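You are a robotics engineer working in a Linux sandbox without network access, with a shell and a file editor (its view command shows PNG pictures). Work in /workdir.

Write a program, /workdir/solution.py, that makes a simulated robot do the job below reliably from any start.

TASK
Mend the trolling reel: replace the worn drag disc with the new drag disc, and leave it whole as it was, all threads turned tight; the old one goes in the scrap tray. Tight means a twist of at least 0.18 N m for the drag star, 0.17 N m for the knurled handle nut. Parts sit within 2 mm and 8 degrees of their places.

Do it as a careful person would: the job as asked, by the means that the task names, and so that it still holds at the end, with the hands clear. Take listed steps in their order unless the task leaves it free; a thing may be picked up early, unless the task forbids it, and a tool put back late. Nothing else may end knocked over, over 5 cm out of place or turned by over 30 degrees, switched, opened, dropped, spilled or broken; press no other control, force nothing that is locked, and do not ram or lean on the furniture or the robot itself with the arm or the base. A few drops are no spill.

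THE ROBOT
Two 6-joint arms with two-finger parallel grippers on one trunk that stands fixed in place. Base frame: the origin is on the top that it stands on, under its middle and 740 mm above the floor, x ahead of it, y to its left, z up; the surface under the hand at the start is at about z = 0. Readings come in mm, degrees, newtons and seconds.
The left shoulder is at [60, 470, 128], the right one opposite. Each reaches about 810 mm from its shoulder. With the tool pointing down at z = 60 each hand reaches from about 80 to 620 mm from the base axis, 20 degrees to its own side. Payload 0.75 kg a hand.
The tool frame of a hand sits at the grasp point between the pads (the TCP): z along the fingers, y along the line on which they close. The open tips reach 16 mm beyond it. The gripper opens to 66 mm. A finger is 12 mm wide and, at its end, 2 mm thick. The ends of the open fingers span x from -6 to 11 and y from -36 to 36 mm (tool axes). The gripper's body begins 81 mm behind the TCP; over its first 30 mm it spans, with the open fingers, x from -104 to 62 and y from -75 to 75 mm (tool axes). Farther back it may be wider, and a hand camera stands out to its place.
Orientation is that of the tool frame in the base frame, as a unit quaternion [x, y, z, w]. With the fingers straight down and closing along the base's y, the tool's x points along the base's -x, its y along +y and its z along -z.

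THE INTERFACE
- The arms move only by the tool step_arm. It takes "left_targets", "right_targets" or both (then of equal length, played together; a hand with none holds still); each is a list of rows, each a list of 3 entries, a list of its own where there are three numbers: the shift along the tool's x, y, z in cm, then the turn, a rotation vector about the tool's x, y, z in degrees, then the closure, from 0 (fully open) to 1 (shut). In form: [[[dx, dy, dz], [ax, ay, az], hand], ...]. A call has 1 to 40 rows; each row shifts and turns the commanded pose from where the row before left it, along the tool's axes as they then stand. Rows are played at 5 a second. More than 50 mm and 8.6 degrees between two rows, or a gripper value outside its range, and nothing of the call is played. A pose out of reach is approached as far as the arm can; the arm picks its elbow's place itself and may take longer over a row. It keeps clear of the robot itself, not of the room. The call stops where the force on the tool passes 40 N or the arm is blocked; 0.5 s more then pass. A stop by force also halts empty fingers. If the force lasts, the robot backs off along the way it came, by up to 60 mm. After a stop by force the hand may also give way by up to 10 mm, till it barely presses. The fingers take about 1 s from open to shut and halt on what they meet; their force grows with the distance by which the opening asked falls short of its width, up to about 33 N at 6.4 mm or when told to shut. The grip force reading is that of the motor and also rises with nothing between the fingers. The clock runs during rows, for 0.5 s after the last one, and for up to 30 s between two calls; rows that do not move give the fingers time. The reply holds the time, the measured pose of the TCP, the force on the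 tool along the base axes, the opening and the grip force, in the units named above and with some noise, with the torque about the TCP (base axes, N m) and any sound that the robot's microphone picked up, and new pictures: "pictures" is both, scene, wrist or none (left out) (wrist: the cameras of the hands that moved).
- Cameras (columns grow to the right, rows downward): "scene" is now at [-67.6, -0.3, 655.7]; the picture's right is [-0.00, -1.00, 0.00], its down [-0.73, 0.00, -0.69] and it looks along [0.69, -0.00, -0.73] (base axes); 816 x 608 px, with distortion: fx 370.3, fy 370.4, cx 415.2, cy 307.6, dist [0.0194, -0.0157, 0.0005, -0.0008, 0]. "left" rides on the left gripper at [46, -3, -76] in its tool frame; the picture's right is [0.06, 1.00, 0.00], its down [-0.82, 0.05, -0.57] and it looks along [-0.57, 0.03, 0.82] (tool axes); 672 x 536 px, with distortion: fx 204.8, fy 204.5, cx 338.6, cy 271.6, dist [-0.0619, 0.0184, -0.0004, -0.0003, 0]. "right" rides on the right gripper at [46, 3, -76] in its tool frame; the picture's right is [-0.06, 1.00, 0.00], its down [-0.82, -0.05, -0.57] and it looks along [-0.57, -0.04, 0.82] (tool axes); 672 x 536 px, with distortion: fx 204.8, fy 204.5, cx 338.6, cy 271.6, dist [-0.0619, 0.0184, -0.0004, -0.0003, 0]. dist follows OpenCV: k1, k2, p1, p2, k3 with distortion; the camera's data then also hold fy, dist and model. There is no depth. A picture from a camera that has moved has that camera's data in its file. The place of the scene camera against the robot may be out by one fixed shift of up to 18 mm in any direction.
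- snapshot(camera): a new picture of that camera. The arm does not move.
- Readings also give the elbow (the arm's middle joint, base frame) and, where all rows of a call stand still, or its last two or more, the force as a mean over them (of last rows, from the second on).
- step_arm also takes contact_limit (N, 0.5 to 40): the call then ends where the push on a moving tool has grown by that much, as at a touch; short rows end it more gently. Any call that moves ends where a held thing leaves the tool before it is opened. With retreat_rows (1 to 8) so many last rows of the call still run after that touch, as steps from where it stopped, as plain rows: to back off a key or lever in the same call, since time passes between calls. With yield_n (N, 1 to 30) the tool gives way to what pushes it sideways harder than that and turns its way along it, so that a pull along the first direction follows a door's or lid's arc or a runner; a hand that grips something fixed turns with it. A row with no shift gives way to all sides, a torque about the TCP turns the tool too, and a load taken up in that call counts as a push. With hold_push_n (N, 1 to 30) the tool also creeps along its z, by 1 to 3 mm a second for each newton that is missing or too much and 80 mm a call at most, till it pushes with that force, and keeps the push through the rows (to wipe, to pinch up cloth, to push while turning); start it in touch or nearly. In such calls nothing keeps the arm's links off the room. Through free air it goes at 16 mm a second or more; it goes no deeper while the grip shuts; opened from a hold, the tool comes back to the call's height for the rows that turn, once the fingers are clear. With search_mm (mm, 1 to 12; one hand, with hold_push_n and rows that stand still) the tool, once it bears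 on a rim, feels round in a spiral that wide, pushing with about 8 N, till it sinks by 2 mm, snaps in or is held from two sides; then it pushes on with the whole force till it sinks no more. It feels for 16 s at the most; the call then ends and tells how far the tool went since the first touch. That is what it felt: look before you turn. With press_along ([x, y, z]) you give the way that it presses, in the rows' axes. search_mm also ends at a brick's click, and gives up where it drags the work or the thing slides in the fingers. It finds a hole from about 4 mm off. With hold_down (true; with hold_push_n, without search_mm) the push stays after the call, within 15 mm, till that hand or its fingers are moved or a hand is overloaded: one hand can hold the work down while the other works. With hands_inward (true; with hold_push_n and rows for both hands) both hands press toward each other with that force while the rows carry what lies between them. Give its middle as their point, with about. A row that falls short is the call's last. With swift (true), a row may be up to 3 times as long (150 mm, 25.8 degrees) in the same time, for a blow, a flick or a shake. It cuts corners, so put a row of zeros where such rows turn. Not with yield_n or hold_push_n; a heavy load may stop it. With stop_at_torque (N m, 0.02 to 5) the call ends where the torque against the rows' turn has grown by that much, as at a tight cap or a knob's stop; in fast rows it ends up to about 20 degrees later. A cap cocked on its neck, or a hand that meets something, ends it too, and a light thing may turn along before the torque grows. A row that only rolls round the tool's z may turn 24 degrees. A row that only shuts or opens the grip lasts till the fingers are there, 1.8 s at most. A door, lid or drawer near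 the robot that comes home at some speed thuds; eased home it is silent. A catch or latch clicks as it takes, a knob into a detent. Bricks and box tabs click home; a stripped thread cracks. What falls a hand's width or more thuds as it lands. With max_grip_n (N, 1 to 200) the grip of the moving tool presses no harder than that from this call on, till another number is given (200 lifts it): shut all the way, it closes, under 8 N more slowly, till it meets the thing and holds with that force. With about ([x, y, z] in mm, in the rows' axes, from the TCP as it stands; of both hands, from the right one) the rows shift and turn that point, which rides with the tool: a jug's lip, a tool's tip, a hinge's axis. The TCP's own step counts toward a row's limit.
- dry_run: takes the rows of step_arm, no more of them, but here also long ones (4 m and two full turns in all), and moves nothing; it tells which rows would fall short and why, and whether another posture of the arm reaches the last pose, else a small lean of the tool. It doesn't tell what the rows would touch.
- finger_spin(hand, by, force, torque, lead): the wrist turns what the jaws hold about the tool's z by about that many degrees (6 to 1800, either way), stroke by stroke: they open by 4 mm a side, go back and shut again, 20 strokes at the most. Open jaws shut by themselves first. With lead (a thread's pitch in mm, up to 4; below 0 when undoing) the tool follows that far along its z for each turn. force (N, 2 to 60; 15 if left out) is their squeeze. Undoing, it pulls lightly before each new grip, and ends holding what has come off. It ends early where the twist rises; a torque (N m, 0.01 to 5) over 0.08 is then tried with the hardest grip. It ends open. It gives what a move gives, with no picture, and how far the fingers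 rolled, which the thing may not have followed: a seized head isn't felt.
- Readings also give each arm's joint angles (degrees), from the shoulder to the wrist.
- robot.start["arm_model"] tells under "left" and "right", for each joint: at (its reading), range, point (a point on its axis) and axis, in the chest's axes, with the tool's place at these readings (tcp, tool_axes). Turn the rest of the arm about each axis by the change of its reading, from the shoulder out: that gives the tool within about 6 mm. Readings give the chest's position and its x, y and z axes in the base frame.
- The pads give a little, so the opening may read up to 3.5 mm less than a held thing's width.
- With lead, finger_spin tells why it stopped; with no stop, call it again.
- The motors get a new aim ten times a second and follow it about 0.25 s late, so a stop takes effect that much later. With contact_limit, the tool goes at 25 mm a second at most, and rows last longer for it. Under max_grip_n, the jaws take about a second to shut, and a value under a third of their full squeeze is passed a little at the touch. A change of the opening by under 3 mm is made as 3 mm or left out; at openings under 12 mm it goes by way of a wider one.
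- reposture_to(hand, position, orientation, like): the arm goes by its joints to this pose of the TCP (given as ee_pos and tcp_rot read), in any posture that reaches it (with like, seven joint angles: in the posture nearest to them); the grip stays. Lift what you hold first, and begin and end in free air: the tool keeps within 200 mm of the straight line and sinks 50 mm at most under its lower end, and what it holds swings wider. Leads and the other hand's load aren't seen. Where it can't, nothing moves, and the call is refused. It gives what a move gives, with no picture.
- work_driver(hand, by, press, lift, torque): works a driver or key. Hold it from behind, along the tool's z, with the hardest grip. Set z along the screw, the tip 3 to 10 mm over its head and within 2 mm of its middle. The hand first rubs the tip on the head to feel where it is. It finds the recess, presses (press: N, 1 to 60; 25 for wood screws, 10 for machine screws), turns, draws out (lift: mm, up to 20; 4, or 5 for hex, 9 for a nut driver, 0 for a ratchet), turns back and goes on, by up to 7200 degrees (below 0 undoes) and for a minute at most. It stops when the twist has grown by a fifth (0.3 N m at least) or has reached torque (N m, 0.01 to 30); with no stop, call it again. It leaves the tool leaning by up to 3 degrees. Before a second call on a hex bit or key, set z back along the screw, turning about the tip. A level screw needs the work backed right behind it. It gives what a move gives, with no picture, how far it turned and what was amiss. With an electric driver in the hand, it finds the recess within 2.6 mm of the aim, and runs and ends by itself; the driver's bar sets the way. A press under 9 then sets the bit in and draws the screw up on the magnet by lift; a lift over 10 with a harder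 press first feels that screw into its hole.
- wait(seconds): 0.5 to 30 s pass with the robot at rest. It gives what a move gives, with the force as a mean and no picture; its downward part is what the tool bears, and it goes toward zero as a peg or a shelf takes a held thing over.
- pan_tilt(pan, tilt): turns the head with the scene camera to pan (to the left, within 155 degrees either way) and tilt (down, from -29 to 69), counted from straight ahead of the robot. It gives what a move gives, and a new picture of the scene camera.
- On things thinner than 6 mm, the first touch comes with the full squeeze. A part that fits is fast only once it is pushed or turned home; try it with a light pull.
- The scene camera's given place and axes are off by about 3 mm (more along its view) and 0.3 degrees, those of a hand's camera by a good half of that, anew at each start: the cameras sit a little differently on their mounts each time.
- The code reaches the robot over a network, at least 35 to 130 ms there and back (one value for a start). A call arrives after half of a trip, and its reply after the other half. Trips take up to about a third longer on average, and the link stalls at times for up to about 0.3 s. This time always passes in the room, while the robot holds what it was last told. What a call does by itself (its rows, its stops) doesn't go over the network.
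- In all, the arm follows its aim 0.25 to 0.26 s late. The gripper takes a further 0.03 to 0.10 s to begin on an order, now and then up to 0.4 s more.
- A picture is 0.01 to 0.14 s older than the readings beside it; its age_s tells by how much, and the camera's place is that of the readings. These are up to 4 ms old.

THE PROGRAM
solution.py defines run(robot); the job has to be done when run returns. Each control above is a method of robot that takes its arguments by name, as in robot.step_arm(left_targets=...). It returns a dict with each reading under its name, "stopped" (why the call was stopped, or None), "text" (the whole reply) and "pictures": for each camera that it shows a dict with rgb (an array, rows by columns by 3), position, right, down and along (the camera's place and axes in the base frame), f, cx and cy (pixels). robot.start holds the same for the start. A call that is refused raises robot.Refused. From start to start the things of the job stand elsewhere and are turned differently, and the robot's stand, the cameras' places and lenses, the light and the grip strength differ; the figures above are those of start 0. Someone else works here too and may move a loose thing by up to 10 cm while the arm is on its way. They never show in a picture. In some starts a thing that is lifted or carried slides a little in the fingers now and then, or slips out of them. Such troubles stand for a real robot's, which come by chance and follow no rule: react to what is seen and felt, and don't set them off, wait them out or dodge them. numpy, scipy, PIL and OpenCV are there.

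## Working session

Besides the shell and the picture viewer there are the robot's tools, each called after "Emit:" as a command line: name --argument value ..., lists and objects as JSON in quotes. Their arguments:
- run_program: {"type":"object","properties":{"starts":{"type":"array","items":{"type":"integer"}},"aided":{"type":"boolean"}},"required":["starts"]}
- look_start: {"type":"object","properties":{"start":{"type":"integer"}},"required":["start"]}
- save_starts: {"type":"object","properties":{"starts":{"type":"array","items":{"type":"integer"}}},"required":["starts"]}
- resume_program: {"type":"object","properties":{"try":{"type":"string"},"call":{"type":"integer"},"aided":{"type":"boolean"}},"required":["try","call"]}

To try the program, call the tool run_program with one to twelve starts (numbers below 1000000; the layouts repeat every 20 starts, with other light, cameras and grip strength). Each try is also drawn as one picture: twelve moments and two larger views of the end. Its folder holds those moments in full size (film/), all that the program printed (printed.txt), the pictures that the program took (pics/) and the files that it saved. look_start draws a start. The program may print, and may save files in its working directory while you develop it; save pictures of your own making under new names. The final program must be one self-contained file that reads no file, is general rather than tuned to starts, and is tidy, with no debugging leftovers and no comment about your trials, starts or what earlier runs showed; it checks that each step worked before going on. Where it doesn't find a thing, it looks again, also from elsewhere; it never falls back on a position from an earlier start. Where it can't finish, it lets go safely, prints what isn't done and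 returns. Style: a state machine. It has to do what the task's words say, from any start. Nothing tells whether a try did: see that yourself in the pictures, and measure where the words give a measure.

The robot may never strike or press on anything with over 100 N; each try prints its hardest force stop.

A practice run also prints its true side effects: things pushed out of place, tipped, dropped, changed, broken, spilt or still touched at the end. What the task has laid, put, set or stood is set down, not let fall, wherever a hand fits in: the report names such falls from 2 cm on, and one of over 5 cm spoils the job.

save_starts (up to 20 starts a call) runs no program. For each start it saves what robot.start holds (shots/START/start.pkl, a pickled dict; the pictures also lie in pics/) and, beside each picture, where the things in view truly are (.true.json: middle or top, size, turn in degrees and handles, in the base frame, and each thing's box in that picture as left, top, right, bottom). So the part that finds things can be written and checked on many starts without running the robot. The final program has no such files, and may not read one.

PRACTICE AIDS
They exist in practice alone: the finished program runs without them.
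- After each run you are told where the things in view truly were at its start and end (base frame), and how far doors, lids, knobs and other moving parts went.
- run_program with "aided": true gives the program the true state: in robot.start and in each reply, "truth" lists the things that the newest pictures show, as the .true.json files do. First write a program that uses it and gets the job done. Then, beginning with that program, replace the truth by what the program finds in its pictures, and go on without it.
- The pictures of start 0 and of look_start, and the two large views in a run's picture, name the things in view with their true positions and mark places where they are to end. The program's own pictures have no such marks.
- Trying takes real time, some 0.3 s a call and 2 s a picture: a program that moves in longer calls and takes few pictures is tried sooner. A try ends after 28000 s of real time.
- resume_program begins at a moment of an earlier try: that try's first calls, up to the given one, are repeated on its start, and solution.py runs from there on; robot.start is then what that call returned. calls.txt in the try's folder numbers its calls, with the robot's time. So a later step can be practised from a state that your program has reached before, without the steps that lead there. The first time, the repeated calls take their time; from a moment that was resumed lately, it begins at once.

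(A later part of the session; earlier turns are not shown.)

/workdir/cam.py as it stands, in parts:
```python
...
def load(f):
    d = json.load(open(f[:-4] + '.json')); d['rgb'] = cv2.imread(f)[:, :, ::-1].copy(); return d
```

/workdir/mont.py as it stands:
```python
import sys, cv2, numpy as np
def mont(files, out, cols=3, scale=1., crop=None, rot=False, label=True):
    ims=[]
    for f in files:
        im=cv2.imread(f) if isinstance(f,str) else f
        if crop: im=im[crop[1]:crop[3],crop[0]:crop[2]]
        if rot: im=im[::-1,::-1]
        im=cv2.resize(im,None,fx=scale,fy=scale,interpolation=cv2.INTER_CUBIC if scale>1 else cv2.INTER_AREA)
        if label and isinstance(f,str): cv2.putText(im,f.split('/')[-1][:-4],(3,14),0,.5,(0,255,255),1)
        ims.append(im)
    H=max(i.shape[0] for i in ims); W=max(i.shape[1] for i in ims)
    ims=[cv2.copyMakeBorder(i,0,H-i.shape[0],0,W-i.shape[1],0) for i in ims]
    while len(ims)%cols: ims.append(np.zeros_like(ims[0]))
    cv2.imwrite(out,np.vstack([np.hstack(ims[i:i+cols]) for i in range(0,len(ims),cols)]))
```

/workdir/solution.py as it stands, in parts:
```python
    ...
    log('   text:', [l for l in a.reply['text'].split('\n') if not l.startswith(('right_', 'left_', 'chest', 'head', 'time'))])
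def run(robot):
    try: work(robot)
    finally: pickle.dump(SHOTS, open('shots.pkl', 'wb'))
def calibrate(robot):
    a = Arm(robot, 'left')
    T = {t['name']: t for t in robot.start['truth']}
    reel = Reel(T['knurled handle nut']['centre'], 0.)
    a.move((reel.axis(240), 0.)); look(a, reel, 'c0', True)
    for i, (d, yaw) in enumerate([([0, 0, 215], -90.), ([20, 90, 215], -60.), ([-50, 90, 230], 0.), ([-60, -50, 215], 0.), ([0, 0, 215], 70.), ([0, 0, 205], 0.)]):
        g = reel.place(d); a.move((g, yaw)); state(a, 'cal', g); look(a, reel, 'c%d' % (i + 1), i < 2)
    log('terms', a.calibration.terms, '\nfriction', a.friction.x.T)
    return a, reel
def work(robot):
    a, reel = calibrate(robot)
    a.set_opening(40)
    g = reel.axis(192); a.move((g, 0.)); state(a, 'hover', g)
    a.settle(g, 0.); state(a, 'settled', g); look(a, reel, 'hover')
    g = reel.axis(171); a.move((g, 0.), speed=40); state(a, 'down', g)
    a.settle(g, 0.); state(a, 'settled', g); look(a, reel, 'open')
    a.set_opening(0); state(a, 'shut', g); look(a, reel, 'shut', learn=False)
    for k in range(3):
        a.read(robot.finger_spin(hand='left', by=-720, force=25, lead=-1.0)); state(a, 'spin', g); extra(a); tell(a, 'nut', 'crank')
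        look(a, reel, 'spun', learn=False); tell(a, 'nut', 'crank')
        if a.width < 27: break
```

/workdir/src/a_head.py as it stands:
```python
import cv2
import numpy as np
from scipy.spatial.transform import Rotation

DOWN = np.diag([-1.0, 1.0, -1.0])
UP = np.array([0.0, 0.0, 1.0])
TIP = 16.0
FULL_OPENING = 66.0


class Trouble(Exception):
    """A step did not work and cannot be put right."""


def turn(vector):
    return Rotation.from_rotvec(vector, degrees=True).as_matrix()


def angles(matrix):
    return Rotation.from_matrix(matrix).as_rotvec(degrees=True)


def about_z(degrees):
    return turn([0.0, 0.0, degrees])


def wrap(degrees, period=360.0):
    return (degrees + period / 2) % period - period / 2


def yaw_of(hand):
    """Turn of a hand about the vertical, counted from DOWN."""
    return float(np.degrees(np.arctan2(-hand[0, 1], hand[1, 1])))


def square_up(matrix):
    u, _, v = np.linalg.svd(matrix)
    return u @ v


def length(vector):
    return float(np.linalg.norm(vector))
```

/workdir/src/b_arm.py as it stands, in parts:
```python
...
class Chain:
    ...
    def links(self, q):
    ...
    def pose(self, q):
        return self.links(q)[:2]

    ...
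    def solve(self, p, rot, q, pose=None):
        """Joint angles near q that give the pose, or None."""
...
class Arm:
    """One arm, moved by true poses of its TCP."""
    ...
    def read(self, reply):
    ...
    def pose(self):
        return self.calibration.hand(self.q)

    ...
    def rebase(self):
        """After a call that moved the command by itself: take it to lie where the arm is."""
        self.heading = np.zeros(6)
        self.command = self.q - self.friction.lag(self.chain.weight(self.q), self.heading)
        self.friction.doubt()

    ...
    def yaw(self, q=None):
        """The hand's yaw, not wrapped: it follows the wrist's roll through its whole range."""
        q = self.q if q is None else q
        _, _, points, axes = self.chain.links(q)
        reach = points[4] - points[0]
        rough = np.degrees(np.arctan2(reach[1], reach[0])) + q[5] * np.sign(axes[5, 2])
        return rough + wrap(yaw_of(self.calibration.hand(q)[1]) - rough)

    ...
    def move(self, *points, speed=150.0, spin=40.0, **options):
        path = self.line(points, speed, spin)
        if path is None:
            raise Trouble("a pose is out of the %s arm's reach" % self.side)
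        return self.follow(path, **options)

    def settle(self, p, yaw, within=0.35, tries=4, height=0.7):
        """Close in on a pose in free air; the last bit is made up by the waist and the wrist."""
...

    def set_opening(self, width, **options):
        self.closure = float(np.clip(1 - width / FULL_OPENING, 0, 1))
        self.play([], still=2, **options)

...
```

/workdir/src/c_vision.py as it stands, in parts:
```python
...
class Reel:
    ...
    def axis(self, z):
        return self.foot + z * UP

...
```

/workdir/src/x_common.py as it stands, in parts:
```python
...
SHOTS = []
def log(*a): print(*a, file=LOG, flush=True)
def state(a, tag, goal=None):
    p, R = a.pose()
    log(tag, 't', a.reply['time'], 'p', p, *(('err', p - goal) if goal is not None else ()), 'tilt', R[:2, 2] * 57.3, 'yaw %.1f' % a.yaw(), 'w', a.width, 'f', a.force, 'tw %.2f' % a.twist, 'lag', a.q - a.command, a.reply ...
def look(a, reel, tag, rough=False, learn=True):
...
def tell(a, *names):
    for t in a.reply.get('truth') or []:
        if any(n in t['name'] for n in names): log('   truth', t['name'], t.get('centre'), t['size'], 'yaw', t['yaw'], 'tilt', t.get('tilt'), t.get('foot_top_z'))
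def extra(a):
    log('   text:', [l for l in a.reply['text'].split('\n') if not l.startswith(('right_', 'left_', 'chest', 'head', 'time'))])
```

```bash
cd /workdir; cat $(ls -d runs/* | tail -1)/log.txt | tr -s ' '
```

```text
 look c0 innov [-2.24 -4.53 0.27] [-0.27 -1.69 -2.31] sd [0.49 0.38 0.51 0.12 0.14 0.2 ]
cal t 5.1 p [300.52 200.52 213.21] err [ 0.52 0.52 -1.79] tilt [-0.01 -0. ] yaw -90.2 w 66.0 f [ 2.7 -3.5 4.1] tw -0.11 lag [ 0.23 -0.1 -0.34 -0.01 0.02 0.12] 
 look c1 innov [0.37 1.01 0.15] [-0.24 -0.07 -0.07] sd [0.36 0.46 0.41 0.15 0.13 0.2 ]
cal t 6.9 p [319.42 290.32 215.44] err [-0.58 0.32 0.44] tilt [ 0.32 -0.06] yaw -60.1 w 66.0 f [ 7.8 -5.5 2.9] tw 0.12 lag [ 0.36 0.53 -0.25 -0.15 -0.04 -0.28] 
 look c2 innov [-1.28 0.34 0.92] [ 0.17 -0.08 -0.01] sd [0.96 0.85 0.68 0.25 0.24 0.32]
cal t 9.4 p [248.85 290.1 230.98] err [-1.15 0.1 0.98] tilt [-0.27 -0.39] yaw 0.1 w 66.0 f [ 6.3 -4.7 3.4] tw 0.12 lag [-0.28 0.17 -0.41 -0.14 -0.14 -0.46] 
 look c3 innov [ 0.56 -0.11 -0.07] [ 0.09 0.38 -0.12] sd [1. 1.19 0.93 0.29 0.26 0.27]
cal t 11.3 p [239.72 150.62 214.52] err [-0.28 0.62 -0.48] tilt [0.11 0.19] yaw 0.3 w 66.0 f [-4.5 9.4 -5.1] tw 0.11 lag [-0.08 -0.2 0.69 -0.21 -0.18 0.02] 
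 look c4 innov [ 1.81 0.66 -0.11] [-0.02 0.37 -0.03] sd [0.82 0.66 0.52 0.16 0.23 0.26]
cal t 14.0 p [300.51 198.9 215.48] err [ 0.51 -1.1 0.48] tilt [0.15 0.01] yaw 69.8 w 66.0 f [-5.3 5.9 -3.2] tw 0.14 lag [ 0.42 -0.03 0.37 -0.41 0.15 -0.36] 
 look c5 innov [ 0.37 -0.09 -0.05] [ 0.11 -0.18 0.09] sd [0.36 0.46 0.42 0.16 0.13 0.19]
cal t 16.9 p [299.25 199.1 207.49] err [-0.75 -0.9 2.49] tilt [ 0.02 -0.22] yaw -0.1 w 66.0 f [ 2.7 -5.1 2.6] tw -0.10 lag [ 0.22 0.65 -0.75 -0.22 0.4 0.26] 
 look c6 innov [-0.43 0.11 -0.7 ] [-0. -0.16 -0.08] sd [0.32 0.24 0.36 0.1 0.11 0.18]
terms [ 0.74 -0.13 -0.01 -6.47 0.77 -0.85 -0.13 -0.14 -0.69 -0.37 -0.96 -2.52 -0.11 -0.04 0.2 -0.03 0.21 0.03 -0.03 0.01 0.48 -0.45 0.09 -0.07 -0.05 0.02] 
friction [[ 0.11 0.58 -0.03 -0.19 0.05 -0.01]
 [ 0.23 0.45 0.51 0.12 0.17 0.26]
 [ 0. 0.26 -0. 0. 0. 0. ]]
hover t 19.4 p [300.35 200.36 193.17] err [0.35 0.36 1.17] tilt [0.25 0.04] yaw -0.1 w 39.9 f [ 0.7 -1.9 4.4] tw -0.15 lag [ 0.38 -0.26 -0.61 -0.28 0.27 0.19] 
settled t 22.3 p [299.72 200.19 191.91] err [-0.28 0.19 -0.09] tilt [-0.09 0.04] yaw -0.0 w 39.9 f [-3.4 2.4 -1.2] tw 0.00 lag [ 0.12 0.3 -0.07 -0.2 0.35 -0.03] 
 look hover innov [ 0.02 -0.05 -0.41] [-0.06 -0.02 -0.06] sd [0.28 0.2 0.33 0.09 0.11 0.17]
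down t 23.8 p [299.88 200.24 171.11] err [-0.12 0.24 0.11] tilt [ 0.05 -0.14] yaw 0.0 w 39.9 f [ 0.1 -0.3 3.5] tw -0.04 lag [ 0.08 -0.31 -0.43 -0.14 0.13 -0.05] 
settled t 23.8 p [299.88 200.24 171.11] err [-0.12 0.24 0.11] tilt [ 0.05 -0.14] yaw 0.0 w 39.9 f [ 0.1 -0.3 3.5] tw -0.04 lag [ 0.08 -0.31 -0.43 -0.14 0.13 -0.05] 
 look open innov [ 0.14 0.01 -0.17] [-0.01 0.04 -0.07] sd [0.25 0.18 0.32 0.09 0.11 0.15]
shut t 25.3 p [300.42 199.86 170.77] err [ 0.42 -0.14 -0.23] tilt [ 0.19 -0.18] yaw -0.0 w 24.1 f [ 0.85 -0.78 5.54] tw 0.01 lag [ 0.1 -0.26 -0.41 -0.23 -0.05 -0.03] 
spin t 102.1 p [299.79 198.94 166.76] err [-0.21 -1.06 -4.24] tilt [-0.76 -0.43] yaw 125.9 w 66.0 f [-0.6 -0.27 -0.66] tw -0.07 lag [ -0.19 0.2 -0.2 0.64 -0.33 125.4 ] 
 text: ['fingers rolled: -161.0', 'strokes: 5']
 truth crank handle [300.0, 200.0, 160.0] [120.0, 19.0, 30.0] yaw -92.0 tilt 0 [145.0, 175.0]
 truth knurled handle nut [300.0, 200.0, 161.0] [25.0, 25.0, 16.0] yaw 68.0 tilt 0 [152.0, 169.0]
 truth crank handle [300.0, 200.0, 160.0] [120.0, 19.0, 30.0] yaw -92.0 tilt 0 [145.0, 175.0]
 truth knurled handle nut [300.0, 200.0, 161.0] [25.0, 25.0, 16.0] yaw 68.0 tilt 0 [152.0, 169.0]
spin t 135.6 p [300.32 199.44 166.59] err [ 0.32 -0.56 -4.41] tilt [-1.33 -1.09] yaw 126.8 w 24.4 f [ 0.2 -2.9 1.9] tw 0.10 lag [ -0.78 0.15 -0.09 1.52 -0.45 125.51] the arm has no room for the strokes
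 text: ['fingers rolled: -3.0', 'strokes: 3', 'stopped: the arm has no room for the strokes']
 truth crank handle [300.0, 200.0, 160.0] [120.0, 19.0, 30.0] yaw -81.0 tilt 2 [144.0, 176.0]
 truth knurled handle nut [300.0, 200.0, 161.0] [25.0, 25.0, 16.0] yaw 66.0 tilt 0 [152.0, 169.0]
 truth crank handle [300.0, 200.0, 160.0] [120.0, 19.0, 30.0] yaw -81.0 tilt 2 [144.0, 176.0]
 truth knurled handle nut [300.0, 200.0, 161.0] [25.0, 25.0, 16.0] yaw 66.0 tilt 0 [152.0, 169.0]
```

```bash
cd /workdir; cat > sh.py <<'EOF'
import sys, glob, pickle, cv2, numpy as np
from mont import mont
def last(k=0, start=None):
    d = sorted(glob.glob('runs/*' + ('' if start is None else f'_start{start}')))
    return d[-1 - k]
def shots(run): return pickle.load(open(run + '/shots.pkl', 'rb'))
def show(run, tags, box=(260, 140, 420, 290), s=3, cols=4, out='v/a.png'):
    ims = []
    for i, d in enumerate(shots(run)):
        if tags is None or i in tags or d['tag'] in tags:
            im = cv2.resize(d['rgb'][box[1]:box[3], box[0]:box[2], ::-1], None, fx=s, fy=s, interpolation=cv2.INTER_CUBIC if s > 1 else cv2.INTER_AREA)
            cv2.putText(im, f"{i} {d['tag']}", (3, 14), 0, .5, (0, 255, 255), 1); ims.append(im)
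    mont(ims, out, min(cols, len(ims)))
EOF
python3 -c "
from sh import *
show(last(),['open','shut','spun'],s=2.5)"
cat >> src/b_arm.py <<'EOF'
EOF
python3 - <<'EOF'
s=open('/workdir/src/b_arm.py').read()
s=s.replace('''    def set_opening(self''','''    def roll(self, degrees, rise=0.0, step=23.0, still=0, **options):
        """Turn the hand about its own axis (above zero: anticlockwise from above) while it rises."""
        n = int(max(1, np.ceil(abs(degrees) / step)))
        rows = [[[0, 0, -rise / n / 10], [0, 0, -degrees / n], self.closure]] * n
        rows += [[[0, 0, 0], [0, 0, 0], self.closure]] * still
        p, rot = self.chain.pose(self.command)
        near = self.command + np.r_[np.zeros(5), degrees * np.sign(self.chain.links(self.q)[3][5, 2])]
        self.command = self.chain.solve(p - rot[:, 2] * rise, rot @ about_z(-degrees), near)
        self.read(self.robot.step_arm(**{self.side + "_targets": rows}, **options))
        if self.reply["stopped"] or any("out of reach" in key for key in self.reply):
            self.rebase()
            return False
        return True

    def set_opening(self''')
open('/workdir/src/b_arm.py','w').write(s)
s=open('/workdir/src/x1.py').read()
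i=s.index('def work')
open('/workdir/src/x_common.py','a').write(s[:i])
EOF
cat > src/x1.py <<'EOF'
def work(robot):
    a, reel = calibrate(robot)
    a.set_opening(36)
    Y = -190.
    g = reel.axis(192); a.move((g, Y))
    a.settle(g, Y); state(a, 'settled', g); look(a, reel, 'hover')
    g = reel.axis(171); a.move((g, Y), speed=40); state(a, 'down', g)
    a.settle(g, Y); state(a, 'settled', g); look(a, reel, 'open')
    reel.nut_on = False
    for k in range(7):
        a.set_opening(0); state(a, 'shut', g)
        for j in range(3):
            a.roll(100, 0.4); state(a, 'roll', g)
        look(a, reel, 'spun', learn=False); tell(a, 'nut', 'crank')
        p = a.pose()[0]; y = a.yaw()
        a.move((p + [0, 0, 3], y), free=False, still=2); state(a, 'pull', g)
        if a.pose()[0][2] - p[2] > 2.3:
            a.move((p + [0, 0, 6], y), free=False, still=2); state(a, 'pull2', g)
            if a.pose()[0][2] - p[2] > 5: break
        a.move((p, y), free=False)
        a.set_opening(36); state(a, 'opened', g)
        a.roll(-300); g = g + [0, 0, 1.2]; a.settle(g, Y); state(a, 'back', g)
    a.move((reel.axis(215), y), speed=40); look(a, reel, 'up'); tell(a, 'nut', 'crank')
    a.move((reel.axis(215), 0.)); look(a, reel, 'up'); tell(a, 'nut', 'crank')
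EOF
cat src/a_head.py src/b_arm.py src/c_vision.py src/x_common.py src/x1.py > solution.py
```

```text
(no output)
```

View /workdir/v/a.png

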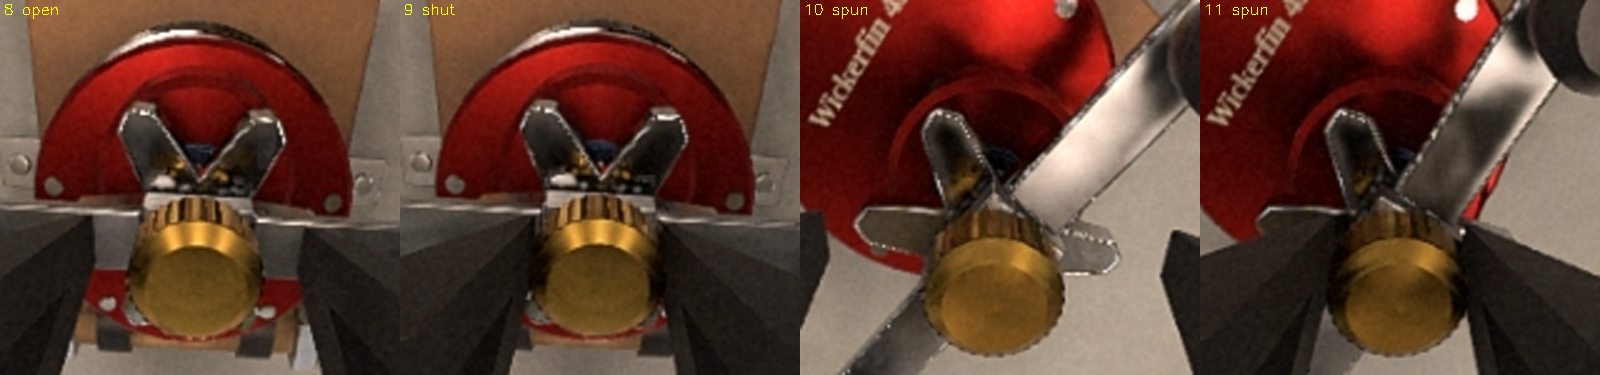

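Emit:
run_program --starts '[0]' --aided true

```text
start 0: the program ran to its end; ended at 159 s after 113 calls; force stops 0; side effects: none; picture: runs/005_start0/film.png
truly, at the start (base frame, mm): new drag disc middle [262.0, 64.0, 19.0], turned -88.0 degrees; drag spring stack middle [300.0, 200.0, 118.0], turned -90.0 degrees; crank handle middle [300.0, 200.0, 160.0], turned -90.0 degrees; gear cover middle [300.0, 200.0, 99.0], turned -90.0 degrees; drag star middle [300.0, 200.0, 138.0], turned -90.0 degrees; knurled handle nut middle [300.0, 200.0, 160.0], turned -90.0 degrees; scrap tray top [372.0, -72.0, 4.0], turned -106.0 degrees; white stand middle [262.0, 64.0, 8.0], turned -88.0 degrees; leaflet middle [613.0, 183.0, 133.0], turned -98.0 degrees
truly, at the end (base frame, mm): new drag disc middle [262.0, 64.0, 19.0], turned -88.0 degrees; drag spring stack middle [300.0, 200.0, 118.0], turned -90.0 degrees; crank handle middle [300.0, 200.0, 160.0], turned -90.0 degrees; gear cover middle [300.0, 200.0, 99.0], turned -90.0 degrees; drag star middle [300.0, 200.0, 138.0], turned -90.0 degrees; knurled handle nut middle [300.0, 200.0, 166.0], turned -150.0 degrees; scrap tray top [372.0, -72.0, 4.0], turned -106.0 degrees; white stand middle [262.0, 64.0, 8.0], turned -88.0 degrees; leaflet middle [613.0, 183.0, 133.0], turned -98.0 degrees; scrap tray middle [372.0, -72.0, 11.0], turned -106.0 degrees
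```

```bash
cd /workdir; tail -n +18 $(ls -d runs/* | tail -1)/log.txt | sed -e 's/ p \[[^]]*\]//' -e 's/ lag .*//' | tr -s ' '
```

```text
settled t 27.9 err [-0.61 0.17 0.07] tilt [-0.08 0.1 ] yaw -190.0 w 36.0 f [-2.3 3. -4.2] tw -0.07
 look hover FAILED
down t 29.4 err [-0.32 0.48 0.35] tilt [ 0.17 -0.18] yaw -190.2 w 36.0 f [ 0.7 -1.7 3.7] tw -0.10
settled t 30.4 err [-0.05 -0.02 0.16] tilt [ 0.13 -0.21] yaw -189.8 w 36.0 f [-4.8 5.3 -2.2] tw 0.10
 look open innov [-0.11 -0.03 -0.34] [-0.01 -0.05 0.01] sd [0.36 0.19 0.35 0.11 0.23 0.28]
shut t 31.7 err [0.23 0.05 0.14] tilt [ 0.18 -0.18] yaw -189.8 w 23.8 f [-4.38 5.06 -0.7 ] tw 0.01
roll t 33.2 err [-0.03 0.47 0.29] tilt [ 0.13 -0.07] yaw -90.2 w 23.4 f [-5.9 7.5 0.8] tw 0.12
roll t 35.0 err [-0.41 0.14 0.47] tilt [0.09 0. ] yaw 9.5 w 23.4 f [-2.4 3.8 -1.8] tw 0.14
roll t 36.6 err [ 0.17 -0.44 0.83] tilt [ 0.14 -0.14] yaw 109.6 w 23.4 f [-4.4 6.4 -4.3] tw 0.08
 truth crank handle [300.0, 200.0, 160.0] [120.0, 19.0, 30.0] yaw -90.0 tilt 0 [145.0, 175.0]
 truth knurled handle nut [300.0, 200.0, 161.0] [25.0, 25.0, 16.0] yaw -148.0 tilt 0 [153.0, 169.0]
pull t 37.9 err [ 0.1 -0.53 0.85] tilt [-0.18 0.15] yaw 109.6 w 23.4 f [-6.78 5.91 -7.84] tw -0.11
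opened t 40.9 err [-0.38 -0.8 0.81] tilt [-0.3 0.09] yaw 109.4 w 36.3 f [ 0.73 -1.67 0.42] tw -0.09
back t 45.2 err [-0.07 0.18 -0.22] tilt [0.04 0. ] yaw -190.1 w 36.3 f [ 0.2 0.4 -3.8] tw 0.12
shut t 46.4 err [-0.44 -0.18 -0.14] tilt [-0.01 -0.06] yaw -190.1 w 23.4 f [-0.63 2.44 -1.1 ] tw 0.07
roll t 48.0 err [-0.2 -0.6 0.25] tilt [ 0.13 -0.11] yaw -90.7 w 23.4 f [-1. 2.2 -2.3] tw 0.14
roll t 49.5 err [ 0.32 -0.04 0.68] tilt [0.06 0.09] yaw 9.4 w 23.4 f [ 0.8 1.9 -0.2] tw 0.14
roll t 51.1 err [-0.14 0.15 1.02] tilt [-0.09 0.19] yaw 109.6 w 23.4 f [-3.4 4.4 -4.4] tw 0.12
 truth crank handle [300.0, 200.0, 160.0] [120.0, 19.0, 30.0] yaw -90.0 tilt 0 [145.0, 175.0]
 truth knurled handle nut [300.0, 200.0, 162.0] [25.0, 25.0, 16.0] yaw 151.0 tilt 0 [154.0, 170.0]
pull t 52.4 err [-0.15 0.14 1.02] tilt [-0.09 0.2 ] yaw 109.4 w 23.4 f [ 0.3 -1.21 -8.01] tw -0.14
opened t 54.6 err [-0.45 -0.05 1.4 ] tilt [ 0.03 -0.23] yaw 109.5 w 35.6 f [ 7.4 -8.19 2.17] tw 0.14
back t 61.9 err [ 0.15 -0.08 0.26] tilt [ 0.08 -0.07] yaw -190.0 w 35.6 f [ 2.6 -1.8 3.8] tw -0.06
shut t 63.2 err [0.37 0.13 0.1 ] tilt [0.15 0.02] yaw -190.0 w 23.8 f [ 2.36 -1.44 5.49] tw -0.13
roll t 64.9 err [0.08 0.31 0.33] tilt [0.22 0.07] yaw -91.1 w 23.8 f [1.2 1. 3.3] tw 0.13
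roll t 66.5 err [-0.25 0.09 0.34] tilt [0.19 0.06] yaw 8.6 w 23.8 f [0.1 1.9 4. ] tw 0.12
roll t 68.1 err [-0.06 -0.11 0.53] tilt [0.23 0.01] yaw 108.7 w 23.8 f [-0.9 4.1 -1.7] tw 0.14
 truth crank handle [300.0, 200.0, 160.0] [120.0, 19.0, 30.0] yaw -90.0 tilt 0 [145.0, 175.0]
 truth knurled handle nut [300.0, 200.0, 163.0] [25.0, 25.0, 16.0] yaw 89.0 tilt 0 [154.0, 171.0]
pull t 69.3 err [-0.07 -0.07 0.65] tilt [0.05 0.15] yaw 108.7 w 23.8 f [ -3.28 2.07 -12.33] tw -0.14
opened t 72.3 err [ 0.24 -0.36 0.58] tilt [ 0.32 -0.22] yaw 108.6 w 36.0 f [ 3.53 -3.44 1.9 ] tw -0.05
back t 79.6 err [-0.04 -0.46 0.04] tilt [-0.03 -0.18] yaw -190.0 w 36.0 f [ 3.9 -5. 0.2] tw 0.02
shut t 81.0 err [0.23 0.07 0.01] tilt [-0.02 -0.11] yaw -190.0 w 23.8 f [ 2.45 -3.24 0.07] tw 0.14
roll t 82.6 err [0.05 0.37 0.34] tilt [ 0.01 -0.06] yaw -90.4 w 23.8 f [-0.1 -0.4 -0.8] tw 0.10
roll t 84.2 err [-0.53 -0.02 0.42] tilt [-0.07 -0.04] yaw 9.6 w 23.4 f [ 1.5 -2.9 0. ] tw 0.13
roll t 85.9 err [ 0.04 -0.35 0.73] tilt [-0. -0.17] yaw 109.6 w 23.4 f [ 0.4 -1. -0.3] tw 0.12
 truth crank handle [300.0, 200.0, 160.0] [120.0, 19.0, 30.0] yaw -90.0 tilt 0 [145.0, 175.0]
 truth knurled handle nut [300.0, 200.0, 163.0] [25.0, 25.0, 16.0] yaw 31.0 tilt 0 [155.0, 172.0]
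pull t 87.2 err [ 0.05 -0.45 0.71] tilt [-0.19 -0. ] yaw 109.9 w 23.4 f [ -4.5 5.2 -10.93] tw -0.13
opened t 90.2 err [ 0.37 -0.92 0.63] tilt [ 0.22 -0.06] yaw 109.6 w 36.3 f [ 3.64 -3.78 1.97] tw -0.01
back t 97.4 err [ 0.01 -0.26 0.45] tilt [ 0.06 -0.19] yaw -190.0 w 36.3 f [ 0. -1.1 0.7] tw 0.03
shut t 98.6 err [0.05 0.22 0.57] tilt [ 0.01 -0.15] yaw -190.0 w 23.4 f [ 0.22 -1.39 1.15] tw 0.05
roll t 100.2 err [-0.11 0.33 0.64] tilt [ 0.01 -0.11] yaw -90.3 w 23.4 f [-2.9 2.3 0.7] tw 0.15
roll t 101.8 err [-0.28 0.08 0.88] tilt [-0.13 -0.13] yaw 9.3 w 23.4 f [-3.4 3.1 -0.3] tw 0.15
roll t 103.5 err [ 0.09 -0.2 0.97] tilt [-0.16 -0.04] yaw 109.7 w 23.4 f [-2.5 2.4 -2.1] tw 0.14
 truth crank handle [300.0, 200.0, 160.0] [120.0, 19.0, 30.0] yaw -90.0 tilt 0 [145.0, 175.0]
 truth knurled handle nut [300.0, 200.0, 164.0] [25.0, 25.0, 16.0] yaw -30.0 tilt 0 [156.0, 172.0]
pull t 104.7 err [ 0.04 -0.21 1.04] tilt [-0.16 0.03] yaw 110.0 w 23.4 f [ -1.1 1.96 -13.93] tw 0.06
opened t 107.3 err [-0.43 -0.58 1.03] tilt [-0.21 -0.13] yaw 109.6 w 36.3 f [ 0.41 -1.24 0.15] tw -0.07
back t 112.6 err [ 0.08 -0.27 0.26] tilt [ 0.1 -0.19] yaw -190.0 w 36.3 f [ 0.2 -0.9 0.8] tw 0.09
shut t 113.8 err [-0.85 0.2 0.2 ] tilt [-0.01 0.14] yaw -190.1 w 23.8 f [-3.71 2.72 -0.06] tw -0.02
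roll t 115.4 err [-0.17 -0.74 0.54] tilt [ 0.18 -0.14] yaw -90.9 w 23.8 f [-4.7 1.8 -0.3] tw 0.10
roll t 117.0 err [ 0.57 -0.02 0.69] tilt [0.22 0. ] yaw 9.1 w 23.8 f [-2.1 2. -1. ] tw 0.12
roll t 118.6 err [-0.24 0.74 0.73] tilt [-0.11 0.19] yaw 109.3 w 23.8 f [-3.9 3.3 -2.3] tw 0.12
 truth crank handle [300.0, 200.0, 160.0] [120.0, 19.0, 30.0] yaw -90.0 tilt 0 [145.0, 175.0]
 truth knurled handle nut [300.0, 200.0, 165.0] [25.0, 25.0, 16.0] yaw -92.0 tilt 0 [157.0, 173.0]
pull t 119.9 err [-0.18 0.72 0.77] tilt [-0.13 0.19] yaw 109.4 w 23.8 f [ -1.71 0.13 -14.08] tw -0.19
opened t 122.9 err [0.05 0.28 0.8 ] tilt [ 0.18 -0.24] yaw 109.1 w 36.0 f [ 3.73 -3.76 2.08] tw -0.02
back t 130.2 err [0.81 1.17 0.5 ] tilt [-0.16 0.05] yaw -190.2 w 36.0 f [-0.1 1. -5.5] tw 0.11
shut t 131.4 err [0.36 0.02 0.86] tilt [-0.08 -0.02] yaw -189.9 w 23.8 f [ 0.34 0.74 -2.8 ] tw 0.08
roll t 132.9 err [0.03 0.32 1.25] tilt [0.08 0.12] yaw -90.4 w 23.8 f [1.4 0.5 0.1] tw 0.11
roll t 134.5 err [-0.35 -0.09 1.52] tilt [-0.01 -0.01] yaw 9.7 w 23.8 f [ 2.9 -2. -0.6] tw 0.10
roll t 136.1 err [-0.02 -0.33 1.82] tilt [ 0.09 -0.05] yaw 109.5 w 23.4 f [ 2.9 -2.6 -0.1] tw 0.10
 truth crank handle [300.0, 200.0, 160.0] [120.0, 19.0, 30.0] yaw -90.0 tilt 0 [145.0, 175.0]
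 truth knurled handle nut [300.0, 200.0, 166.0] [25.0, 25.0, 16.0] yaw -150.0 tilt 0 [158.0, 174.0]
pull t 137.4 err [-0.01 -0.49 1.94] tilt [ 0.06 -0.08] yaw 109.7 w 23.4 f [-2.7 2.05 -7.53] tw -0.08
opened t 139.9 err [ 0.37 -0.83 2.01] tilt [-0.08 0.17] yaw 109.5 w 35.6 f [ 2.41 -2.87 0.88] tw 0.00
back t 146.7 err [ 0.18 -0.17 -0.6 ] tilt [ 0.09 -0.09] yaw -190.0 w 35.6 f [ 0.3 -0.8 2.4] tw 0.12
 look up FAILED
 truth crank handle [300.0, 200.0, 160.0] [120.0, 19.0, 30.0] yaw -90.0 tilt 0 [145.0, 175.0]
 truth knurled handle nut [300.0, 200.0, 166.0] [25.0, 25.0, 16.0] yaw -150.0 tilt 0 [158.0, 174.0]
 look up innov [-0.27 0.35 -0.3 ] [ 0. -0.1 -0.09] sd [0.51 0.66 0.44 0.22 0.17 0.21]
 truth crank handle [300.0, 200.0, 160.0] [120.0, 19.0, 30.0] yaw -90.0 tilt 0 [145.0, 175.0]
 truth knurled handle nut [300.0, 200.0, 166.0] [25.0, 25.0, 16.0] yaw -150.0 tilt 0 [158.0, 174.0]
```

```bash
cd /workdir; cat > src/x2.py <<'EOF'
def work(robot):
    try: log('read', len(open('/workdir/base.py').read()))
    except Exception as e: log('noread', e)
    a = Arm(robot, 'left')
    a.move(([300, 250, 260], 0.))
    p0, R0 = a.chain.pose(a.command)
    first = 2
    for z, yaw in ((18, 0), (18, -90), (215, 0)):
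        log('z', z, 'yaw', yaw, 'y from 400 down to -100 by 50')
        for x in range(400, 79, -40):
            s = ''
            for y in range(400, -101, -50):
                R = about_z(yaw) @ DOWN
                rows = [[(R0.T @ (np.array([x, y, 215]) - p0) / 10).tolist(), angles(R0.T @ R).tolist(), 0], [[0, 0, (215 - z) / 10], [0, 0, 0], 0]]
                r = robot.dry_run(left_targets=rows)
                t = r['text']
                c = 'B' if 'body' in t else ('x' if 'short' in t and 'no row' not in t else '.')
                if (c, ) not in SHOTS: SHOTS.append((c,)); log(c, {k: v for k, v in r.items()})
                s += c
            log(x, s)
EOF
cat src/a_head.py src/b_arm.py src/c_vision.py src/x_common.py src/x2.py > solution.py
```

```text
(no output)
```

Emit:
run_program --starts '[0]'

```text
start 0: the program ran to its end; ended at 25 s after 298 calls; force stops 0; side effects: none; picture: runs/006_start0/film.png
truly, at the start (base frame, mm): new drag disc middle [262.0, 64.0, 19.0], turned -88.0 degrees; drag spring stack middle [300.0, 200.0, 118.0], turned -90.0 degrees; crank handle middle [300.0, 200.0, 160.0], turned -90.0 degrees; gear cover middle [300.0, 200.0, 99.0], turned -90.0 degrees; drag star middle [300.0, 200.0, 138.0], turned -90.0 degrees; knurled handle nut middle [300.0, 200.0, 160.0], turned -90.0 degrees; scrap tray top [372.0, -72.0, 4.0], turned -106.0 degrees; white stand middle [262.0, 64.0, 8.0], turned -88.0 degrees; leaflet middle [613.0, 183.0, 133.0], turned -98.0 degrees
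truly, at the end (base frame, mm): new drag disc middle [262.0, 64.0, 19.0], turned -88.0 degrees; drag spring stack middle [300.0, 200.0, 118.0], turned -90.0 degrees; crank handle middle [300.0, 200.0, 160.0], turned -90.0 degrees; gear cover middle [300.0, 200.0, 99.0], turned -90.0 degrees; drag star middle [300.0, 200.0, 138.0], turned -90.0 degrees; knurled handle nut middle [300.0, 200.0, 160.0], turned -90.0 degrees; scrap tray top [372.0, -72.0, 4.0], turned -106.0 degrees; white stand middle [262.0, 64.0, 8.0], turned -88.0 degrees; leaflet middle [613.0, 183.0, 133.0], turned -98.0 degrees; scrap tray middle [372.0, -72.0, 11.0], turned -106.0 degrees
```

```bash
cd /workdir; cat $(ls -d runs/* | tail -1)/log.txt | cut -c1-700
```

```text
read 2200
z 18 yaw 0 y from 400 down to -100 by 50
. {'stopped': None, 'text': 'every row is in reach', 'every row is in reach': '', 'pictures': {}}
x {'stopped': None, 'text': 'left hand would fall short: row 1 (row 1: the arm is stretched; short by 9.0 mm and 0.0 degrees; another posture of the arm reaches the last pose)', 'left hand would fall short': 'row 1 (row 1: the arm is stretched; short by 9.0 mm and 0.0 degrees; another posture of the arm reaches the last pose)', 'pictures': {}}
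400 .......xxxx
360 ........xxx
320 ........xxx
280 .........xx
240 .........xx
200 .........xx
B {'stopped': None, 'text': "left hand would fall short: row 2 (row 2: the arm would meet the robot's body; short by 83.0 mm and 0.0 degrees; no clear posture reaches the last pose from here)", 'left hand would fall short': "row 2 (row 2: the arm would meet the robot's body; short by 83.0 mm and 0.0 degrees; no clear posture reaches the last pose from here)", 'pictures': {}}
160 BB......BBx
120 BB..BBBBBBB
80 BBBBBBBBBBB
z 18 yaw -90 y from 400 down to -100 by 50
400 .......xxxx
360 ........xxx
320 ........xxx
280 .........xx
240 .........xx
200 B........xx
160 BB......BBx
120 BB..BBBBBBB
80 BBBBBBBBBBB
z 215 yaw 0 y from 400 down to -100 by 50
400 .......xxxx
360 ........xxx
320 ........xxx
280 .........xx
240 .........xx
200 .........xx
160 ........BBx
120 ....BBBBBBB
80 .BBBBBBBBBB
```

```bash
cd /workdir; python3 - <<'EOF'
s=open('src/x_common.py').read()
i=s.index('def run(robot)'); j=s.index('def calibrate')
s=s[:i]+'''class Proxy:
    def __init__(s, robot): s.r = robot; s.n = 0; s.start = robot.start; s.Refused = robot.Refused
    def __getattr__(s, k):
        f = getattr(s.r, k)
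        def g(*a, **kw):
            s.n += 1
            return f(*a, **kw)
        return g
def keep(name, robot, *objs):
    import io
    class P(pickle.Pickler):
        def persistent_id(s, o): return 'robot' if o is robot else None
        def reducer_override(s, o):
            return (getattr, ('CLS', o.__name__)) if False else NotImplemented
    def flat(o):
        if o is robot: return ('__robot',)
        if type(o).__name__ in globals() and isinstance(globals()[type(o).__name__], type) and type(o).__module__ == Arm.__module__:
            return ('__obj', type(o).__name__, {k: flat(v) for k, v in o.__dict__.items()})
        if isinstance(o, dict): return {k: flat(v) for k, v in o.items()}
        if isinstance(o, list): return [flat(v) for v in o]
        return o
    pickle.dump((robot.n, flat(list(objs))), open('ck_%s.pkl' % name, 'wb')); log('CKPT', name, 'call', robot.n)
def restore(robot, path):
    def un(o):
        if isinstance(o, tuple) and o and isinstance(o[0], str) and o[0] == '__robot': return robot
        if isinstance(o, tuple) and o and isinstance(o[0], str) and o[0] == '__obj':
            x = globals()[o[1]].__new__(globals()[o[1]]); x.__dict__.update({k: un(v) for k, v in o[2].items()}); return x
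        if isinstance(o, dict): return {k: un(v) for k, v in o.items()}
        if isinstance(o, list): return [un(v) for v in o]
        return o
    n, objs = pickle.load(open(path, 'rb')); robot.n = n
    return un(objs)
def run(robot):
    try: work(Proxy(robot))
    finally: pickle.dump(SHOTS, open('shots.pkl', 'wb'))
'''+s[j:]
s=s.replace("'lag', a.q - a.command, ","").replace("'p', p, *(('err', p - goal) if goal is not None else ())","*(('err', p - goal) if goal is not None else ('p', p))")
open('src/x_common.py','w').write(s)
EOF
cat > src/x3.py <<'EOF'
def reach_down(a, reel, z, Y, opening, tag):
    a.set_opening(opening)
    g = reel.axis(max(z + 20, 200)); a.move((g, Y), spin=43); look(a, reel, tag + ' hover')
    g = reel.axis(z + 6); a.move((g, Y), speed=80); a.settle(g, Y); look(a, reel, tag + ' near')
    g = reel.axis(z); a.move((g, Y), speed=30); a.settle(g, Y); state(a, tag + ' at', g)
    a.set_opening(0); state(a, tag + ' shut', g); look(a, reel, tag + ' shut', learn=False)
def unscrew(a, reel, z, Y, opening, name, first):
    g = reel.axis(z)
    for k in range(16):
        a.roll(300, 0.83); state(a, 'roll %d' % k, g)
        if k >= first:
            p = a.pose()[0]; y = a.yaw()
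            a.move((p + [0, 0, 3.5], y), free=False, still=2); state(a, 'pull', g)
            if a.pose()[0][2] - p[2] > 2.0:
                a.move((p + [0, 0, 7], y), free=False, still=2); state(a, 'pull2', g)
                if a.pose()[0][2] - p[2] > 5: return
            a.move((p, y), free=False)
        a.set_opening(opening); tell(a, name)
        a.roll(-300); g = g + [0, 0, .83]; a.settle(g, Y, .5, 2, 1.); a.set_opening(0)
def park(a, reel, spot, below, Y, opening, name, yaw=0.):
    a.move((reel.axis(170 + below + 12), Y), speed=50, free=False); state(a, 'lifted'); look(a, reel, name + ' up'); tell(a, name)
    a.move((reel.axis(205), yaw), spin=43); look(a, reel, name + ' up0')
    g = np.array([*spot, below])
    a.move(([*spot, 205], yaw)); look(a, reel, name + ' over')
    a.move((g + [0, 0, 10], yaw)); a.settle(g + [0, 0, 10], yaw, 1., 1); state(a, 'above', g)
    b = a.friction.x[:, 0].copy()
    a.move((g - [0, 0, 8], yaw), speed=15, free=False, contact_limit=4); state(a, 'touch', g); extra(a)
    a.set_opening(opening); state(a, 'open', g); look(a, reel, name + ' down', learn=False); tell(a, name)
    a.move((g + [0, 0, 30], yaw)); state(a, 'left', g + [0, 0, 30]); look(a, reel, name + ' left', learn=False); log('bias change', a.friction.x[:, 0] - b)
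    a.move(([*spot, 205], yaw))
def work(robot):
    a, reel = calibrate(robot)
    reach_down(a, reel, 171, -190., 36, 'nut'); reel.nut_on = False
    unscrew(a, reel, 171, -190., 36, 'nut', 6)
    park(a, reel, (260, 360), 19, a.yaw(), 40, 'nut'); keep('nut', robot, a, reel)
    reach_down(a, reel, 162, -90., 34, 'crank')
    park(a, reel, (400, 400), 17, -90., 40, 'crank', -90.); keep('crank', robot, a, reel)
    reach_down(a, reel, 151, -210., 66, 'star')
    unscrew(a, reel, 151, -210., 66, 'star', 3)
    park(a, reel, (325, 370), 17, a.yaw(), 66, 'star'); keep('star', robot, a, reel)
    a.move((reel.axis(200), 0.)); look(a, reel, 'end'); tell(a, '')
EOF
cat src/a_head.py src/b_arm.py src/c_vision.py src/x_common.py src/x3.py > solution.py
```

```text
(no output)
```

Emit:
run_program --starts '[0]' --aided true

```text
start 0: the program ran to its end; ended at 248 s after 164 calls; force stops 0; side effects: none; picture: runs/007_start0/film.png
truly, at the start (base frame, mm): new drag disc middle [262.0, 64.0, 19.0], turned -88.0 degrees; drag spring stack middle [300.0, 200.0, 118.0], turned -90.0 degrees; crank handle middle [300.0, 200.0, 160.0], turned -90.0 degrees; gear cover middle [300.0, 200.0, 99.0], turned -90.0 degrees; drag star middle [300.0, 200.0, 138.0], turned -90.0 degrees; knurled handle nut middle [300.0, 200.0, 160.0], turned -90.0 degrees; scrap tray top [372.0, -72.0, 4.0], turned -106.0 degrees; white stand middle [262.0, 64.0, 8.0], turned -88.0 degrees; leaflet middle [613.0, 183.0, 133.0], turned -98.0 degrees
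truly, at the end (base frame, mm): new drag disc middle [262.0, 64.0, 19.0], turned -88.0 degrees; drag spring stack middle [300.0, 200.0, 118.0], turned -90.0 degrees; spacer sleeve middle [300.0, 200.0, 128.0], turned -90.0 degrees; crank handle middle [397.0, 396.0, 15.0], turned -90.0 degrees; gear cover middle [300.0, 200.0, 99.0], turned -90.0 degrees; drag star middle [318.0, 368.0, 5.0], turned -60.0 degrees; knurled handle nut middle [256.0, 359.0, 8.0], turned 41.0 degrees; scrap tray top [372.0, -72.0, 4.0], turned -106.0 degrees; white stand middle [262.0, 64.0, 8.0], turned -88.0 degrees; leaflet middle [613.0, 183.0, 133.0], turned -98.0 degrees; scrap tray middle [372.0, -72.0, 11.0], turned -106.0 degrees
```

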